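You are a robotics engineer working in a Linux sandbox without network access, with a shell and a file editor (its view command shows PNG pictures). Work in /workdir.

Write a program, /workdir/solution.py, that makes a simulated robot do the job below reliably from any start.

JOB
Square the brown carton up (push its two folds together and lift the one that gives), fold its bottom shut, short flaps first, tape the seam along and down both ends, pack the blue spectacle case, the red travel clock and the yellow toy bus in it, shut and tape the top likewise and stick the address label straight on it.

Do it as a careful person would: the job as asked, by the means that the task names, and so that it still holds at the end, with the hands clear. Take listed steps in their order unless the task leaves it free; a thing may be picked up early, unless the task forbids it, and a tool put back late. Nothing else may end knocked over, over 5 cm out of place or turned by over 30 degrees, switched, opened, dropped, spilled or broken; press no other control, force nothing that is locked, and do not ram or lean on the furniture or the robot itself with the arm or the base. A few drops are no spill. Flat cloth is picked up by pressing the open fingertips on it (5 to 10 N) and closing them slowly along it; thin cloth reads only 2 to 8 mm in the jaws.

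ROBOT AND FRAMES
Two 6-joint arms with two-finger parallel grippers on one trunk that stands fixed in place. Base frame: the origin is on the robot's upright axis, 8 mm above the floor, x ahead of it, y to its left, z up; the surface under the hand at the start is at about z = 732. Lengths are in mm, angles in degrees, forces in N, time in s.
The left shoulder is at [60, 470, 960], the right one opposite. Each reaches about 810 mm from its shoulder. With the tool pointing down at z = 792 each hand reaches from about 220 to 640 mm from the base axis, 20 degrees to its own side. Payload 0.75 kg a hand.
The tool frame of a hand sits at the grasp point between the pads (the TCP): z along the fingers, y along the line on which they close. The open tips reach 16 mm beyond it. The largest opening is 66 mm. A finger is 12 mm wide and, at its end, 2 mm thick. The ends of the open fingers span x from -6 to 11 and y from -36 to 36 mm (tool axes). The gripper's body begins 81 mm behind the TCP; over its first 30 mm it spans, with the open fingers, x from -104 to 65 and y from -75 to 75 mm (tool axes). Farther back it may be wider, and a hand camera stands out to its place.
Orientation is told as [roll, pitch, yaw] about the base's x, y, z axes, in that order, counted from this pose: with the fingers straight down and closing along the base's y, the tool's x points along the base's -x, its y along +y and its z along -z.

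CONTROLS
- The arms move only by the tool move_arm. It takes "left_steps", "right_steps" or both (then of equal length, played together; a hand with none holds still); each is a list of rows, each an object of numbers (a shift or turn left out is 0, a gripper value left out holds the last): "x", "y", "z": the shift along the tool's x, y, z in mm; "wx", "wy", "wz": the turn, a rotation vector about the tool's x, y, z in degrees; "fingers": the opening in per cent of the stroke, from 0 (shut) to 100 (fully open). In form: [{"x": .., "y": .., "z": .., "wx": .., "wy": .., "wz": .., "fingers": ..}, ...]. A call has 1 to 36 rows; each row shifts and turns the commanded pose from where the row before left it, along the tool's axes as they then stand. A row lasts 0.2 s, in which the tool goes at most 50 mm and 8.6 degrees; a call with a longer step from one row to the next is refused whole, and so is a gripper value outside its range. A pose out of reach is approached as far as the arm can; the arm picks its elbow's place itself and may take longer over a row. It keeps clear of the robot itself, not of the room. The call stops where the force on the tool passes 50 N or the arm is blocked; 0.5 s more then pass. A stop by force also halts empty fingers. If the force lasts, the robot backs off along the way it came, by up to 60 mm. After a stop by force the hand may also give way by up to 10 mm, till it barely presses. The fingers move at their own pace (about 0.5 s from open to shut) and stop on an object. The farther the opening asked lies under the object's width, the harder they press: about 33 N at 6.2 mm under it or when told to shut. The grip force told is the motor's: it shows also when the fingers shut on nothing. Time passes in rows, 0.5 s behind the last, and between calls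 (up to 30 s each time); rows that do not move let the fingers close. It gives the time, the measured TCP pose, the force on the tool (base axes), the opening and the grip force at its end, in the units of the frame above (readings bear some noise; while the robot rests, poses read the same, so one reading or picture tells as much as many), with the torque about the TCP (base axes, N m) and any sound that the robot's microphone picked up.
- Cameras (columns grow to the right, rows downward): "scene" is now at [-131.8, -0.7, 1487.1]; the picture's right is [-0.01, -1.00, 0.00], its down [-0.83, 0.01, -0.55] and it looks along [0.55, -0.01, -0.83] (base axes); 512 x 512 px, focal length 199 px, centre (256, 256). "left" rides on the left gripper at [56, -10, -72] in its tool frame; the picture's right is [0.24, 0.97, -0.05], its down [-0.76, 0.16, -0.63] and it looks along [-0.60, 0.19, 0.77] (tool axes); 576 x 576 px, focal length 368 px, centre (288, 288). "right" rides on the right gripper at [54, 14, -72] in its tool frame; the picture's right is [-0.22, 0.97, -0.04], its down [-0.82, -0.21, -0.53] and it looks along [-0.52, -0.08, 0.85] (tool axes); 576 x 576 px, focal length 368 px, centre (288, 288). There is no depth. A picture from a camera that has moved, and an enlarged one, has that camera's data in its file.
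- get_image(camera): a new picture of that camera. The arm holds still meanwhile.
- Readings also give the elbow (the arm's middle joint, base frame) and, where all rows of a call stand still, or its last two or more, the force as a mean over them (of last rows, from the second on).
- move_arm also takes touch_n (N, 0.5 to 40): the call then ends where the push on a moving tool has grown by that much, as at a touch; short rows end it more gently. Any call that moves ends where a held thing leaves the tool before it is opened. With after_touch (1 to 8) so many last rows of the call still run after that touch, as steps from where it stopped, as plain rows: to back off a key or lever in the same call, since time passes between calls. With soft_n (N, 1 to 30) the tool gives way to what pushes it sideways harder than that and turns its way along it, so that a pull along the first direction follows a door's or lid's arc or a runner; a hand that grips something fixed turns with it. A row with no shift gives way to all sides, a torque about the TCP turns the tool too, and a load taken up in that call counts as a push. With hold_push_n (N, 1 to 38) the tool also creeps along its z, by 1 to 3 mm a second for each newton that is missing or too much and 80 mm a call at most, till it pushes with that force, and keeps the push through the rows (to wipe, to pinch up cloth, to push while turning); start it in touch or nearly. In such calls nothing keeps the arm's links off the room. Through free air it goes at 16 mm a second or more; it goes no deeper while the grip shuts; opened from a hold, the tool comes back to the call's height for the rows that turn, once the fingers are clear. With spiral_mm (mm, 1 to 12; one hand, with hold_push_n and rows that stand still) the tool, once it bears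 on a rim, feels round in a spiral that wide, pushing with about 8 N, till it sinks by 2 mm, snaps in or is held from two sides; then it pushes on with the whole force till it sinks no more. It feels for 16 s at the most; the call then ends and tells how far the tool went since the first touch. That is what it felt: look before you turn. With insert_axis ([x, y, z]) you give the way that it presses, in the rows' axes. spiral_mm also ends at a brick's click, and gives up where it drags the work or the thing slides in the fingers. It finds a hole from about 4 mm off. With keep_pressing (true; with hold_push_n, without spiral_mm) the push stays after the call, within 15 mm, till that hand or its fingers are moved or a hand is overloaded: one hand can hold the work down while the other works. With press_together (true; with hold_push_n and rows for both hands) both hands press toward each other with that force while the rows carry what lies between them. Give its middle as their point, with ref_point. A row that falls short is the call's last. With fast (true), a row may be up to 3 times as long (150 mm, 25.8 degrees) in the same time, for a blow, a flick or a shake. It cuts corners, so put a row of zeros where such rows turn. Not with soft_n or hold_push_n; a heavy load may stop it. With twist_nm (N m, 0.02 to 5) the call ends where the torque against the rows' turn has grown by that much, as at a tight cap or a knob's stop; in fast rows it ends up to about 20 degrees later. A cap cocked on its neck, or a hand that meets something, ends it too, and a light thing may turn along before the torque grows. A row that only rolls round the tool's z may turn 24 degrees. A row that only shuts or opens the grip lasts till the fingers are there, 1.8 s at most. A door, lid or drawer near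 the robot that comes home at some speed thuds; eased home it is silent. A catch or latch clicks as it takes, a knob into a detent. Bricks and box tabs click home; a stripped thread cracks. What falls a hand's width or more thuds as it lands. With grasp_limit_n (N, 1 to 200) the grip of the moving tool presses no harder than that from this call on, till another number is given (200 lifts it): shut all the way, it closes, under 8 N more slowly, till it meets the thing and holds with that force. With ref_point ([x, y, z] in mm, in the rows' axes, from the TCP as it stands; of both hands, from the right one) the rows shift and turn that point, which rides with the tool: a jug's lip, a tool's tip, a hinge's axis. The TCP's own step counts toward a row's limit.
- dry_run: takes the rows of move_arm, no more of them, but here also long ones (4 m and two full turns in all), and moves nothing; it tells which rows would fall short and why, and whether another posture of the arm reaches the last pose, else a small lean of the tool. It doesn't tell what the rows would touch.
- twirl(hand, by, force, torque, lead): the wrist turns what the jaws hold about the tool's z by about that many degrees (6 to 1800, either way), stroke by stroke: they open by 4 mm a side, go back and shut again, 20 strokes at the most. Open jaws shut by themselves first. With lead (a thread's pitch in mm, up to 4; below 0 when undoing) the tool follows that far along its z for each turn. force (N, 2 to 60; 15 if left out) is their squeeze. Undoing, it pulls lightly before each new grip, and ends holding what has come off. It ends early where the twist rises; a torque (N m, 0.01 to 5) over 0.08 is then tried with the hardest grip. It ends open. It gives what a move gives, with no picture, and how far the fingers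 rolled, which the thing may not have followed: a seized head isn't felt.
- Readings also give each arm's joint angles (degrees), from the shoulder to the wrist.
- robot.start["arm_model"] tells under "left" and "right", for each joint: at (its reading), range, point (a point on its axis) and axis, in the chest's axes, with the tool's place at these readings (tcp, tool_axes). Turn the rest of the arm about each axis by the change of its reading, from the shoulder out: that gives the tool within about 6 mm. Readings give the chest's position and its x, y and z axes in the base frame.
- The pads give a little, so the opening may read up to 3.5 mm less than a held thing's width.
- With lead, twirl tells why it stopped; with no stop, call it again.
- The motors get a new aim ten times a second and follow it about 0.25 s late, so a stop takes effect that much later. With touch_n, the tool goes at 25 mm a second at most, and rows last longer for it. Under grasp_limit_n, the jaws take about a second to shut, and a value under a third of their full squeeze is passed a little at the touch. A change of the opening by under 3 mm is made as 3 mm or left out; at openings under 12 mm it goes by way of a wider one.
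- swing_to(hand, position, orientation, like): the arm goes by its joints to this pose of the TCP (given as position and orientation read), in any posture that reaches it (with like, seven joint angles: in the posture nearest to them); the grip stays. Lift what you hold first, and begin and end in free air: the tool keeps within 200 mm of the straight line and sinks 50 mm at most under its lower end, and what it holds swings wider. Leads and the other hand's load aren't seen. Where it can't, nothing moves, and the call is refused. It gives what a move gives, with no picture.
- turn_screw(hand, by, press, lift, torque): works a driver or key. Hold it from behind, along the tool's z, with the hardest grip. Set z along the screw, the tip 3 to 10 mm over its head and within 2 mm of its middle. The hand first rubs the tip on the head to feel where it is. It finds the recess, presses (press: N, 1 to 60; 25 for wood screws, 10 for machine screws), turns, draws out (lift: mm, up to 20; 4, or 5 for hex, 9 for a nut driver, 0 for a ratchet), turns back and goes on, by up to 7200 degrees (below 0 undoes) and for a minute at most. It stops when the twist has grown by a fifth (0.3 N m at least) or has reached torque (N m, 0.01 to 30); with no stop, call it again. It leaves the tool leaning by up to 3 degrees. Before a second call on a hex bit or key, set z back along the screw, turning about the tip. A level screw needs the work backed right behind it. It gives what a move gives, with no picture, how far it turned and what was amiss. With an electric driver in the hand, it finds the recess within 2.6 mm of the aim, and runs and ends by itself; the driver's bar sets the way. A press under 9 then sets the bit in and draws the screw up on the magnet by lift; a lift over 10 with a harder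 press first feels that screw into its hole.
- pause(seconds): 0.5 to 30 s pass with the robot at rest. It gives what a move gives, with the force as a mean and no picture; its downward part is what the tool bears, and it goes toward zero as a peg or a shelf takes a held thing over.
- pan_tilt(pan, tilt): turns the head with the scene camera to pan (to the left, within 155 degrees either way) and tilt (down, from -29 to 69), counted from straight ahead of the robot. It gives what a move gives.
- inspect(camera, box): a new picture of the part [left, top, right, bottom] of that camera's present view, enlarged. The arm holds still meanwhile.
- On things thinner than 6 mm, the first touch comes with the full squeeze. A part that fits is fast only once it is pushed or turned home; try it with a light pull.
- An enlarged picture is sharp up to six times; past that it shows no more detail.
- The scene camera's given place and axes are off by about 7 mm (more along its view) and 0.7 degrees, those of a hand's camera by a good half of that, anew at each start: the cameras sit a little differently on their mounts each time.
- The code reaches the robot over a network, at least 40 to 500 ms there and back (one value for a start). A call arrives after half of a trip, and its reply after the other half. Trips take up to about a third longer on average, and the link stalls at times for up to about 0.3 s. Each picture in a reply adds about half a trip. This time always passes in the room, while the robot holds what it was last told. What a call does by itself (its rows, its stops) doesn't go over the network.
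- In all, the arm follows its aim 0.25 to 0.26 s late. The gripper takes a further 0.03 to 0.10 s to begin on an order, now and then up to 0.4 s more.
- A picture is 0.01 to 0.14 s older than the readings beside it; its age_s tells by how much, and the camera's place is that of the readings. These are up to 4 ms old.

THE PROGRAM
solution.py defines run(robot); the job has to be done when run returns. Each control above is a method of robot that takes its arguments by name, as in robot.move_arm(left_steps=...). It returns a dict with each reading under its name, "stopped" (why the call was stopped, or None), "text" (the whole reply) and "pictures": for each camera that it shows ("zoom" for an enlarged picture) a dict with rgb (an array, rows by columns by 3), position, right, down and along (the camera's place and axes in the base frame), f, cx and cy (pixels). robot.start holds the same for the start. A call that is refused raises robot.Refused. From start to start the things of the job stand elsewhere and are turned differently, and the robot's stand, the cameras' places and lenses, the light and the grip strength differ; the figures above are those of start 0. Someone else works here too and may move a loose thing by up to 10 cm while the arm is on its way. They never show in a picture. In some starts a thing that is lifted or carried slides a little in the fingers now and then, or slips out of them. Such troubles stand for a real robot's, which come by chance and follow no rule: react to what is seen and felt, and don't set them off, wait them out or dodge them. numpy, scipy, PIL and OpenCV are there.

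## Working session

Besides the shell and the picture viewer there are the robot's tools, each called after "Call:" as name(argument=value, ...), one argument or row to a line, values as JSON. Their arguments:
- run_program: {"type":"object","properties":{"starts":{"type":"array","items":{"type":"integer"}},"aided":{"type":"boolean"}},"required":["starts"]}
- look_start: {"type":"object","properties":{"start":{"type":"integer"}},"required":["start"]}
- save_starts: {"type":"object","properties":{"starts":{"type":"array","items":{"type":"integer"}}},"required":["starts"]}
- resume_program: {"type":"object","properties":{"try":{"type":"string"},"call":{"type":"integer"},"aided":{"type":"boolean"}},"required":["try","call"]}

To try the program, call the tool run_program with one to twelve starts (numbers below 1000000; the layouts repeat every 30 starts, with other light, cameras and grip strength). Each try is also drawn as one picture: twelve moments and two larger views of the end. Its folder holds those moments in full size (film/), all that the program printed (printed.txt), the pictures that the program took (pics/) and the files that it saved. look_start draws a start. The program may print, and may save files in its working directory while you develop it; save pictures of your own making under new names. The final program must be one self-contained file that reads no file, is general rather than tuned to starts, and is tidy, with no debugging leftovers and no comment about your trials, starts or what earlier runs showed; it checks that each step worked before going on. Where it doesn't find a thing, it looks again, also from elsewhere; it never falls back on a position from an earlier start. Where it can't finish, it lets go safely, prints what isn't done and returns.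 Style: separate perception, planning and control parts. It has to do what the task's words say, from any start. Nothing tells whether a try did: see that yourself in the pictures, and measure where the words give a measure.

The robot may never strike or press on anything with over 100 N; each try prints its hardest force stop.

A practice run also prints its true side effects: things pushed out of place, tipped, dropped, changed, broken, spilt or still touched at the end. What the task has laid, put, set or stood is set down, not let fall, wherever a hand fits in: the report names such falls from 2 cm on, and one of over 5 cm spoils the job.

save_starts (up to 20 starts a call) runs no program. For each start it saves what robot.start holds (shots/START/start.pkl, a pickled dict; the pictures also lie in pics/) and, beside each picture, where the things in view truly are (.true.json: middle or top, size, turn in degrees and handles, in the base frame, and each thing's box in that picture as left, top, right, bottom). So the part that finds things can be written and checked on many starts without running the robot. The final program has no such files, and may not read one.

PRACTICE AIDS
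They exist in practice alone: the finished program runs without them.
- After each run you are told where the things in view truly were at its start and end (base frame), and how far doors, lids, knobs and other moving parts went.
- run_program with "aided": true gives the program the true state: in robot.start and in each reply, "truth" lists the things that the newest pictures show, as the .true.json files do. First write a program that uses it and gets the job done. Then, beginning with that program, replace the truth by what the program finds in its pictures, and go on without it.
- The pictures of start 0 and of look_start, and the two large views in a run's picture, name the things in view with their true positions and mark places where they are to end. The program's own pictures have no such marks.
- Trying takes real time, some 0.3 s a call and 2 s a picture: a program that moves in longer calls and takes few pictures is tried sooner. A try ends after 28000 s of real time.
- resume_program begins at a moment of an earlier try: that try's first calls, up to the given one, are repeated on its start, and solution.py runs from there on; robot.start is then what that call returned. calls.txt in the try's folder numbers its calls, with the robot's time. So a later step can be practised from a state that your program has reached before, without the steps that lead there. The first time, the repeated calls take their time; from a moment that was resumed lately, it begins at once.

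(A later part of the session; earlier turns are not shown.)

Call:
run_program(
  starts=[7,14,17],
  aided=true,
)

```text
start 7: the program ran to its end; ended at 190 s after 87 calls; force stops 0; side effects: none; picture: runs/056_start7/film.png
truly, at the start (base frame, mm): brown carton middle [450.0, -135.0, 742.0], turned -83.0 degrees; blue spectacle case middle [340.0, 236.0, 757.0], turned -102.0 degrees; brown carton inside top [406.0, -141.0, 814.0], turned -83.0 degrees; red travel clock middle [529.0, 280.0, 753.0], turned 81.0 degrees; yellow toy bus middle [321.0, 82.0, 761.0], turned -157.0 degrees; address label middle [573.0, 134.0, 815.0], turned -91.0 degrees; brown carton left bottom flap middle [364.0, -111.0, 748.0], turned to 0.0 degrees (shut 90.0, open 0.0); brown carton front bottom flap middle [364.0, -146.0, 742.0], turned to 0.0 degrees (shut 90.0, open 0.0); brown carton left wall middle [445.0, -100.0, 748.0], turned to 2.0 degrees (shut 90.0, open 0.0); brown carton back bottom flap middle [383.0, -285.0, 751.0], turned to 0.0 degrees (shut 90.0, open 0.0); brown carton back wall middle [468.0, -274.0, 751.0], turned to 178.0 degrees (shut 90.0, open 0.0); brown carton left top flap middle [527.0, -90.0, 748.0], turned to 0.0 degrees (shut 90.0, open 0.0); brown carton front top flap middle [536.0, -124.0, 742.0], turned to 0.0 degrees (shut 90.0, open 0.0); brown carton back top flap middle [554.0, -263.0, 751.0], turned to 0.0 degrees (shut 90.0, open 0.0); red tape gun middle [609.0, -423.0, 769.0], turned 6.0 degrees; label feeder middle [599.0, 134.0, 778.0], turned -91.0 degrees
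truly, at the end (base frame, mm): brown carton middle [468.0, -90.0, 742.0], turned -83.0 degrees; blue spectacle case middle [340.0, 236.0, 757.0], turned -102.0 degrees; brown carton inside top [424.0, -96.0, 814.0], turned -83.0 degrees; red travel clock middle [529.0, 280.0, 753.0], turned 81.0 degrees; yellow toy bus middle [321.0, 82.0, 761.0], turned -157.0 degrees; address label middle [573.0, 134.0, 815.0], turned -91.0 degrees
truly, parts that move: brown carton left bottom flap turns from 90 (shut) to 0 (open) degrees: 0 at the start, 0 to 0.1 on the way, 0.1 at the end; brown carton front bottom flap turns from 90 (shut) to 0 (open) degrees: 0 at the start, 0 to 0 on the way, -0 at the end; brown carton left wall turns from 90 (shut) to 0 (open) degrees: 2 at the start, 2 to 2.2 on the way, 2 at the end; brown carton back bottom flap turns from 90 (shut) to 0 (open) degrees: 0 at the start, 0 to 0.3 on the way, 0.3 at the end; brown carton back wall turns from 90 (shut) to 0 (open) degrees: 178 at the start, 177.8 to 178 on the way, 178 at the end; brown carton left top flap turns from 90 (shut) to 0 (open) degrees: 0 at the start, 0 to 0.1 on the way, 0.1 at the end; brown carton front top flap turns from 90 (shut) to 0 (open) degrees: 0 at the start, 0 to 0 on the way, -0 at the end; brown carton back top flap turns from 90 (shut) to 0 (open) degrees: 0 at the start, 0 to 0.3 on the way, 0.3 at the end
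FAILED stand_up #87 Trouble('there is no room to work on the table')

start 14: the program ran to its end; ended at 165 s after 87 calls; force stops 1, the hardest at 50 N; side effects: none; picture: runs/056_start14/film.png
truly, at the start (base frame, mm): brown carton middle [376.0, -65.0, 737.0], turned -77.0 degrees; blue spectacle case middle [428.0, 314.0, 752.0], turned 45.0 degrees; brown carton inside top [333.0, -75.0, 809.0], turned -77.0 degrees; red travel clock middle [516.0, 237.0, 749.0], turned -53.0 degrees; yellow toy bus middle [358.0, 113.0, 755.0], turned -154.0 degrees; address label middle [542.0, 90.0, 810.0], turned -83.0 degrees; brown carton front bottom flap middle [292.0, -84.0, 737.0], turned to 0.0 degrees (shut 90.0, open 0.0); brown carton left bottom flap middle [288.0, -49.0, 743.0], turned to 0.0 degrees (shut 90.0, open 0.0); brown carton back bottom flap middle [323.0, -221.0, 746.0], turned to 0.0 degrees (shut 90.0, open 0.0); brown carton left wall middle [369.0, -31.0, 743.0], turned to 2.0 degrees (shut 90.0, open 0.0); brown carton back wall middle [407.0, -202.0, 746.0], turned to 178.0 degrees (shut 90.0, open 0.0); brown carton front top flap middle [461.0, -46.0, 737.0], turned to 0.0 degrees (shut 90.0, open 0.0); brown carton left top flap middle [449.0, -13.0, 743.0], turned to 0.0 degrees (shut 90.0, open 0.0); brown carton back top flap middle [491.0, -183.0, 746.0], turned to 0.0 degrees (shut 90.0, open 0.0); label feeder middle [568.0, 93.0, 773.0], turned -83.0 degrees
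truly, at the end (base frame, mm): brown carton middle [353.0, -16.0, 737.0], turned -68.0 degrees; blue spectacle case middle [428.0, 314.0, 752.0], turned 45.0 degrees; brown carton inside top [312.0, -33.0, 809.0], turned -68.0 degrees; red travel clock middle [516.0, 237.0, 749.0], turned -53.0 degrees; yellow toy bus middle [310.0, 177.0, 755.0], turned -160.0 degrees; address label middle [542.0, 90.0, 810.0], turned -83.0 degrees; brown carton left wall middle [334.0, 32.0, 784.0], turned to 38.8 degrees (shut 90.0, open 0.0); brown carton left top flap middle [410.0, 63.0, 784.0], turned to 0.2 degrees (shut 90.0, open 0.0); brown carton left bottom flap middle [257.0, 1.0, 784.0], turned to 0.1 degrees (shut 90.0, open 0.0); brown carton back wall middle [394.0, -117.0, 829.0], turned to 141.2 degrees (shut 90.0, open 0.0); brown carton right wall middle [413.0, -165.0, 781.0], turned to 38.8 degrees (shut 90.0, open 0.0); brown carton back bottom flap middle [314.0, -149.0, 829.0], turned to 0.1 degrees (shut 90.0, open 0.0); brown carton front top flap middle [433.0, 16.0, 738.0], turned to 1.0 degrees (shut 90.0, open 0.0); brown carton right bottom flap middle [337.0, -196.0, 781.0], turned to -0.0 degrees (shut 90.0, open 0.0); brown carton front bottom flap middle [273.0, -48.0, 738.0], turned to 1.2 degrees (shut 90.0, open 0.0); brown carton back top flap middle [474.0, -85.0, 828.0], turned to 0.1 degrees (shut 90.0, open 0.0)
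truly, parts that move: brown carton front bottom flap turns from 90 (shut) to 0 (open) degrees: 0 at the start, 0 to 1.3 on the way, 1.2 at the end; brown carton left bottom flap turns from 90 (shut) to 0 (open) degrees: 0 at the start, 0 to 0.1 on the way, 0.1 at the end; brown carton back bottom flap turns from 90 (shut) to 0 (open) degrees: 0 at the start, 0 to 0.1 on the way, 0.1 at the end; brown carton left wall turns from 90 (shut) to 0 (open) degrees: 2 at the start, 2 to 94.9 on the way, 38.8 at the end; brown carton back wall turns from 90 (shut) to 0 (open) degrees: 178 at the start, 85.2 to 178 on the way, 141.2 at the end; brown carton front top flap turns from 90 (shut) to 0 (open) degrees: 0 at the start, 0 to 1 on the way, 1 at the end; brown carton left top flap turns from 90 (shut) to 0 (open) degrees: 0 at the start, 0 to 0.2 on the way, 0.2 at the end; brown carton back top flap turns from 90 (shut) to 0 (open) degrees: 0 at the start, 0 to 0.1 on the way, 0.1 at the end
Once more, since the carton does not stay square.
Once more, since the toy bus had to be pulled nearer.
Once more, since a thing is not where it was.
FAILED square_up #87 Trouble('the toy bus is out of reach')

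start 17: the program ran to its end; ended at 579 s after 246 calls; force stops 0; side effects: none; picture: runs/056_start17/film.png
truly, at the start (base frame, mm): brown carton middle [393.0, -90.0, 751.0], turned -99.0 degrees; blue spectacle case middle [341.0, 110.0, 768.0], turned -87.0 degrees; brown carton inside top [349.0, -83.0, 823.0], turned -99.0 degrees; red travel clock middle [490.0, 281.0, 763.0], turned -161.0 degrees; yellow toy bus middle [320.0, 336.0, 768.0], turned -118.0 degrees; address label middle [551.0, 56.0, 824.0], turned -58.0 degrees; brown carton left bottom flap middle [316.0, -43.0, 757.0], turned to 0.0 degrees (shut 90.0, open 0.0); brown carton front bottom flap middle [307.0, -77.0, 751.0], turned to 0.0 degrees (shut 90.0, open 0.0); brown carton back bottom flap middle [287.0, -215.0, 760.0], turned to 0.0 degrees (shut 90.0, open 0.0); brown carton left wall middle [398.0, -55.0, 757.0], turned to 2.0 degrees (shut 90.0, open 0.0); brown carton back wall middle [372.0, -228.0, 760.0], turned to 178.0 degrees (shut 90.0, open 0.0); label feeder middle [573.0, 69.0, 787.0], turned -58.0 degrees; brown carton left top flap middle [479.0, -67.0, 757.0], turned to 0.0 degrees (shut 90.0, open 0.0); brown carton front top flap middle [478.0, -102.0, 751.0], turned to 0.0 degrees (shut 90.0, open 0.0); brown carton back top flap middle [457.0, -241.0, 760.0], turned to 0.0 degrees (shut 90.0, open 0.0)
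truly, at the end (base frame, mm): brown carton middle [386.0, -132.0, 751.0], turned -40.0 degrees; blue spectacle case middle [405.0, 329.0, 768.0], turned -119.0 degrees; red travel clock middle [490.0, 281.0, 763.0], turned -161.0 degrees; yellow toy bus middle [320.0, 336.0, 768.0], turned -118.0 degrees; address label middle [551.0, 56.0, 824.0], turned -58.0 degrees; red tape gun middle [420.0, -486.0, 778.0], turned 45.0 degrees; brown carton back bottom flap middle [336.0, -202.0, 897.0], turned to -3.2 degrees (shut 90.0, open 0.0)
truly, parts that move: brown carton left bottom flap turns from 90 (shut) to 0 (open) degrees: 0 at the start, 0 to 142.4 on the way, 80.4 at the end; brown carton front bottom flap turns from 90 (shut) to 0 (open) degrees: 0 at the start, -0.2 to 0.1 on the way, 0.1 at the end; brown carton back bottom flap turns from 90 (shut) to 0 (open) degrees: 0 at the start, -15.9 to 0 on the way, -3.2 at the end; brown carton left wall turns from 90 (shut) to 0 (open) degrees: 2 at the start, 2 to 135 on the way, 87.2 at the end; brown carton back wall turns from 90 (shut) to 0 (open) degrees: 178 at the start, 45 to 178 on the way, 92.8 at the end; brown carton left top flap turns from 90 (shut) to 0 (open) degrees: 0 at the start, 0 to 0.7 on the way, 0.7 at the end; brown carton front top flap turns from 90 (shut) to 0 (open) degrees: 0 at the start, 0 to 1.3 on the way, 0 at the end; brown carton back top flap turns from 90 (shut) to 0 (open) degrees: 0 at the start, 0 to 1.3 on the way, 0.9 at the end
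Once more, since the short flaps do not stay down.
Once more, since the short flaps do not stay down.
Once more, since the short flaps do not stay down.
Once more, since the short flaps do not stay down.
Once more, since the short flaps do not stay down.
FAILED shut_bottom #246 Trouble('there is no room to work on the table')
```

```bash
cd /workdir; bash dev/l.sh '056*' | grep '^##\|^==\|PRINT\|^site\|^room\|^packed\|^label\|^tape\|Error\|!!.*move_arm [a-z]' | cut -c1-170
```

```text
## 056_start14
== get_ready done #59 t=89
room [0,0,0]
#70 !! move_arm stopped in row 6 (left hand): the force on the tool passed its limit at 50 N (the readings are from after the stop); the commanded pose is now the mea []
PRINT Once more,since the carton does not stay square.
room [0,0,0] bus
PRINT Once more,since the toy bus had to be pulled nearer.
PRINT Once more,since a thing is not where it was.
PRINT FAILED square_up #87 Trouble('the toy bus is out of reach')
## 056_start17
== get_ready done #57 t=93
room [0,0,0] case
room [0,0,0]
== square_up done #88 t=161
site [400,-125,-40]
== stand_up done #105 t=210
PRINT Once more,since the short flaps do not stay down.
site [400,-125,-40]
PRINT Once more,since the short flaps do not stay down.
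site [400,-125,-40]
PRINT Once more,since the short flaps do not stay down.
site [400,-125,-40]
PRINT Once more,since the short flaps do not stay down.
site [400,-125,-40]
PRINT Once more,since the short flaps do not stay down.
site [400,-125,-40]
PRINT FAILED shut_bottom #246 Trouble('there is no room to work on the table')
## 056_start7
== get_ready done #61 t=100
room [0,0,0]
#73 !! move_arm stopped in row 8 (right hand): the arm was blocked (hand on something outside); the commanded pose is now the measured one []
#74 !! move_arm stopped in row 11 (right hand): the arm was blocked (hand on something outside); the commanded pose is now the measured one []
== square_up done #85 t=174
PRINT FAILED stand_up #87 Trouble('there is no room to work on the table')
```

```bash
cd /workdir; wc -l src/*.py; ls runs | tail -12
```

```text
   158 src/a_geom.py
   165 src/b_robot.py
   170 src/c_picture.py
   150 src/d_match.py
   138 src/e_things.py
   126 src/f_carton.py
   138 src/g_scene.py
   126 src/h_plan.py
   177 src/i_plan_steps.py
   251 src/j_plan_flaps.py
    83 src/k_plan_pack.py
   165 src/m_control.py
   254 src/n_hands.py
    88 src/p_job.py
   122 src/q_job.py
   196 src/r_job.py
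    17 src/y_main.py
    81 src/z_dev.py
  2605 total
049_start12
050_start16
050_start23
050_start8
051_start29
052_start29
053_start29
054_start29
055_start29
056_start14
056_start17
056_start7
```

```bash
cd /workdir; cat src/a_geom.py src/b_robot.py
```

```text
"""Make up a flat carton, tape its bottom, pack three things, tape its top and label it.

The file has five parts: geometry, the robot's model, perception, planning and control.
The steps of the job come last. Lengths are in mm, angles in degrees, forces in N.
"""
import functools
import itertools
import re
from collections import namedtuple

import cv2
import numpy as np
from scipy.optimize import least_squares
from scipy.spatial.transform import Rotation

# ======================================================================================
# Geometry
# ======================================================================================

EX, EY, UP = np.eye(3)


def cos(angle):
    return np.cos(np.radians(angle))


def sin(angle):
    return np.sin(np.radians(angle))


def vec(*values):
    return np.array(values, float)


def norm(v):
    return float(np.linalg.norm(v))


def unit(v):
    return np.asarray(v, float) / norm(v)


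def heading(v):
    return float(np.degrees(np.arctan2(v[1], v[0])))


def wrap(angle, period=360.0):
    return (angle + period / 2) % period - period / 2


def rot_x(angle):
    c, s = cos(angle), sin(angle)
    return np.array([[1, 0, 0], [0, c, -s], [0, s, c]])


def rot_y(angle):
    c, s = cos(angle), sin(angle)
    return np.array([[c, 0, s], [0, 1, 0], [-s, 0, c]])


def rot_z(angle):
    c, s = cos(angle), sin(angle)
    return np.array([[c, -s, 0], [s, c, 0], [0, 0, 1]])


def from_rotvec(v):
    return cv2.Rodrigues(np.radians(np.asarray(v, float)))[0]


def to_rotvec(axes):
    return Rotation.from_matrix(axes).as_rotvec(degrees=True)


class Pose(namedtuple('Pose', 'p R')):
    """A frame: its origin, and its axes as the columns of a matrix."""

    def at(self, local):
        return np.asarray(local, float) @ self.R.T + self.p

    def local(self, points):
        return (np.asarray(points, float) - self.p) @ self.R

    def __matmul__(self, other):
        return Pose(self.at(other.p), self.R @ other.R)

    def inverse(self):
        return Pose(-self.p @ self.R, self.R.T)

    def shifted(self, shift):
        return Pose(self.p + shift, self.R)

    def toward(self, other, share):
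        turn = to_rotvec(self.R.T @ other.R)
        return Pose(self.p + share * (other.p - self.p), self.R @ from_rotvec(share * turn))

    def gap(self, other):
        """The distance and the angle to another pose."""
        return norm(other.p - self.p), norm(to_rotvec(self.R.T @ other.R))

    @property
    def yaw(self):
        return heading(self.R[:, 0])


def upright(x, y, z, yaw):
    return Pose(vec(x, y, z), rot_z(yaw))


def box_corners(low, high):
    return np.array(list(itertools.product(*zip(low, high))), float)


class Box(namedtuple('Box', 'pose low high')):
    """A block, given by two opposite corners in a frame."""

    def corners(self):
        return self.pose.at(box_corners(self.low, self.high))

    def distance(self, points):
        """How far each point is from the block; negative inside it."""
        local = self.pose.local(points)
        beyond = np.maximum(self.low - local, local - self.high)
        return np.linalg.norm(np.maximum(beyond, 0), axis=-1) + np.minimum(beyond.max(-1), 0)


class Blocks:
    """Several boxes, to be tested against many points at once."""

    def __init__(self, boxes):
        self.axes = np.array([box.pose.R for box in boxes])
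        self.middles = np.array([box.pose.at((box.low + box.high) / 2) for box in boxes])[:, None]
        self.halves = np.array([(box.high - box.low) / 2 for box in boxes])[:, None]

    def gaps(self, points):
        """For each box, how far the nearest point is from it; negative if one is inside."""
        beyond = np.abs((points - self.middles) @ self.axes) - self.halves
        return (np.sqrt((np.maximum(beyond, 0) ** 2).sum(2)) + np.minimum(beyond.max(2), 0)).min(1)

    def hide(self, eye, points):
        """Which points lie behind a box, seen from an eye."""
        origin, rays = (eye - self.middles) @ self.axes, (points - eye) @ self.axes + 1e-9
        inset = np.sign(rays) * (self.halves - 0.3)
        enter, leave = ((-inset - origin) / rays).max(2), ((inset - origin) / rays).min(2)
        return (enter < np.minimum(leave, 1)).any(0)


def standing_box(pose, length, width, height):
    return Box(pose, vec(-length / 2, -width / 2, 0), vec(length / 2, width / 2, height))


class Trouble(Exception):
    """A step of the job cannot be carried on."""


class Mishap(Trouble):
    """Something has been moved, missed or lost from the fingers, and the step can begin anew."""


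# ======================================================================================
# The robot's model
# ======================================================================================

SIDES = {'left': 1.0, 'right': -1.0}
OTHER = {'left': 'right', 'right': 'left'}
TOOL_DOWN = np.diag([-1.0, 1.0, -1.0])
UPPER_ARM, FOREARM, HAND, CRANK = 305.9, 300.0, 199.7, 11.31
TIP = vec(3.2, 0, 16)                               # the middle of the fingertips, in tool axes
WIDEST = 66.0
JOINT_RANGE = np.array([[-175, 175], [-104, 70], [2, 178], [-175, 175], [-105, 126], [-175, 175]], float)
STIFFNESS = vec(90, 330, 160, 62, 90, 20)           # of the joints, N m per radian
SAG = vec(0, 0.135, 0.135, 0.8, 0.5, 0)             # degrees per N m of the arm's own weight
FRICTION = vec(0.28, 0, 0, 0.15, 0.13, 0.28)        # degrees by which a joint trails ...
LOAD_FRICTION = vec(0, 0.085, 0.11, 0, 0, 0)        # ... and the same per N m of weight
ROBOT_PLATE = Box(upright(0, 0, 0, 0), vec(-300, -700, 800), vec(172, 700, 835))
HAND_BLOCKS = [((-22, -75, -113), (15, 75, -81)),   # in tool axes: rail, motor, bracket, camera
               ((-46, -30, -185), (25, 30, -105)),
               ((-125, -26, -160), (-40, 26, -91)),
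               ((15, -18, -95), (65, 18, -66))]


def tool_axes(facing, lean, roll=0.0):
    """Tool axes with the fingers leaning from straight down toward a compass direction.

    With no roll the jaws close across that direction and the hand's bracket is on top."""
    return rot_z(facing) @ rot_y(-lean) @ TOOL_DOWN @ rot_z(roll)


def tip_pose(tip, axes):
    """The tool's pose that brings the middle of the fingertips to a point."""
    return Pose(np.asarray(tip, float) - axes @ TIP, axes)


def finger_hull(width, side, length):
    """The corners of one finger's last `length` mm, in tool axes."""
    corners = []
    for back in (0.0, length):
        for x in (-1.7 - 0.39 * back, 8.2 + 0.23 * back):
            for y in (0.1 * back, 1.7 + 0.41 * back):
                corners.append((x, side * (width / 2 + y), TIP[2] - back))
    return np.array(corners)


def hand_solids(tool, width):
    """The convex pieces of a hand, each as its corners."""
    pieces = [finger_hull(width, side, 62) for side in (1, -1)]
    pieces += [box_corners((-26, side * width / 2, -81), (22, side * (width / 2 + 27), -46)) for side in (1, -1)]
    return [tool.at(piece) for piece in pieces + [box_corners(*block) for block in HAND_BLOCKS]]


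def hand_boxes(tool):
    fingers = ((-22, -55, -81), (20, 55, TIP[2]))
    return [Box(tool, vec(*low), vec(*high)) for low, high in HAND_BLOCKS + [fingers]]


def edge_points(corners, spacing=22):
    """Points along the twelve edges of a solid whose corners are ordered as a box's."""
    points = [corners]
    for a, b in itertools.combinations(range(8), 2):
        if a ^ b in (1, 2, 4):
            points.append(np.linspace(corners[a], corners[b], int(norm(corners[b] - corners[a]) / spacing) + 2)[1:-1])
    return np.vstack(points)


@functools.lru_cache(maxsize=None)
def hand_points(width):
    """Points all over a hand, in tool axes."""
    return np.vstack([edge_points(piece) for piece in hand_solids(upright(0, 0, 0, 0), width)])


def link_box(start, end, radius):
    along = unit(end - start)
    axes = rot_z(heading(along)) @ rot_y(heading((along[2], norm(along[:2]))))
    return Box(Pose(start, axes), vec(-radius, -radius, -radius), vec(radius, radius, norm(end - start) + 0.6 * radius))


class Load(namedtuple('Load', 'boxes weight centre contact')):
    """What a hand carries, in tool axes, and the point with which it pushes on things."""

    @classmethod
    def held_by(cls, tool, boxes, weight, contact=None):
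        boxes = [box._replace(pose=tool.inverse() @ box.pose) for box in boxes]
        return cls(boxes, weight, boxes[0].corners().mean(0), TIP if contact is None else tool.local(contact))

    def placed(self, tool):
        return [box._replace(pose=tool @ box.pose) for box in self.boxes]


NO_LOAD = Load([], 0.0, TIP, TIP)
NO_PUSH = np.zeros(3)
# Where a hand is to go (None: it stays), its opening (None: as it is) and the force that it is to exert there.
Goal = namedtuple('Goal', 'pose width push', defaults=(None, None, NO_PUSH))


def as_goals(way):
    return [Goal(step) if isinstance(step, Pose) else step for step in (way if isinstance(way, list) else [way])]


class Kinematics:
    """One arm: waist, shoulder, elbow and a three-joint wrist."""

    def __init__(self, side):
        self.side = side
        self.sense = -SIDES[side]
        self.shoulder = vec(60, 470 * SIDES[side], 960)

    def chain(self, q):
        """The tool's pose, and for each joint a point on its axis and the axis."""
        s = self.sense
        waist = rot_z(s * q[0])
        elbow = self.shoulder + waist @ rot_y(q[1] + CRANK)[:, 2] * UPPER_ARM
        forearm = waist @ rot_y(q[1] + q[2]) @ rot_z(s * q[3])
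        wrist = elbow + forearm[:, 2] * FOREARM
        tool = forearm @ rot_y(q[4]) @ rot_z(s * q[5])
        points = np.array([self.shoulder, self.shoulder, elbow, wrist, wrist, wrist])
        axes = np.array([s * UP, waist[:, 1], waist[:, 1], s * forearm[:, 2], forearm[:, 1], s * tool[:, 2]])
        return Pose(wrist + tool[:, 2] * HAND, tool), points, axes

    def forward(self, q):
        return self.chain(q)[0]

    def links(self, q):
        """Boxes round the upper arm and the forearm."""
        joints = self.chain(q)[1]
        return [link_box(joints[0], joints[2], 55), link_box(joints[2], joints[3], 36)]

    def inverse(self, pose, near=None):
        """Joint angles for a pose; the elbow comes out straight where it is out of reach."""
        s = self.sense
        w = pose.p - pose.R[:, 2] * HAND - self.shoulder
        d = np.clip(norm(w), 30, UPPER_ARM + FOREARM - 1e-3)
        waist, lean = heading(w), heading((w[2], np.hypot(w[0], w[1])))
        upper = lean - np.degrees(np.arccos((UPPER_ARM ** 2 + d * d - FOREARM ** 2) / (2 * UPPER_ARM * d)))
        fore = lean + np.degrees(np.arccos((FOREARM ** 2 + d * d - UPPER_ARM ** 2) / (2 * FOREARM * d)))
        m = (rot_z(waist) @ rot_y(fore)).T @ pose.R
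        q = vec(s * waist, upper - CRANK, fore - upper + CRANK, s * heading(m[:2, 2]),
                np.degrees(np.arccos(np.clip(m[2, 2], -1, 1))), s * heading((-m[2, 0], m[2, 1])))
        flipped = vec(*q[:3], wrap(q[3] + 180), -q[4], wrap(q[5] + 180))
        if near is not None and np.abs(flipped - near).sum() < np.abs(q - near).sum():
            return flipped
        return q

    @staticmethod
    def margin(q):
        """The degrees left to a joint's end, a straight elbow or a straight wrist; the shoulder's count twice."""
        to_ends = (np.minimum(q - JOINT_RANGE[:, 0], JOINT_RANGE[:, 1] - q) * (1, 2, 1, 1, 1, 1)).min()
        return float(min(to_ends, q[2] - CRANK - 12, abs(q[4]) - 8))

    def lead(self, q, moving, push, load):
        """How far the command must lie beyond the angles q for the soft joints to get there.

        `moving` is each joint's sense of motion, `push` the force that the hand is to exert."""
        tool, points, axes = self.chain(q)

        def torque(point, force):
            return np.einsum('ij,ij->i', np.cross(point - points, force), axes) / 1000

        own = (torque(points[2], 11.8 * UP) * vec(1, 1, 0, 0, 0, 0) + torque(points[3], 6.9 * UP)
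               + torque(tool.at((-10, 0, 80 - HAND)), 7.8 * UP))
        added = torque(tool.at(load.centre), load.weight * UP) + torque(tool.at(load.contact), push)
        friction = (FRICTION + LOAD_FRICTION * np.abs(own + added)) * moving
        return SAG * own + friction + np.degrees(added / STIFFNESS)
```

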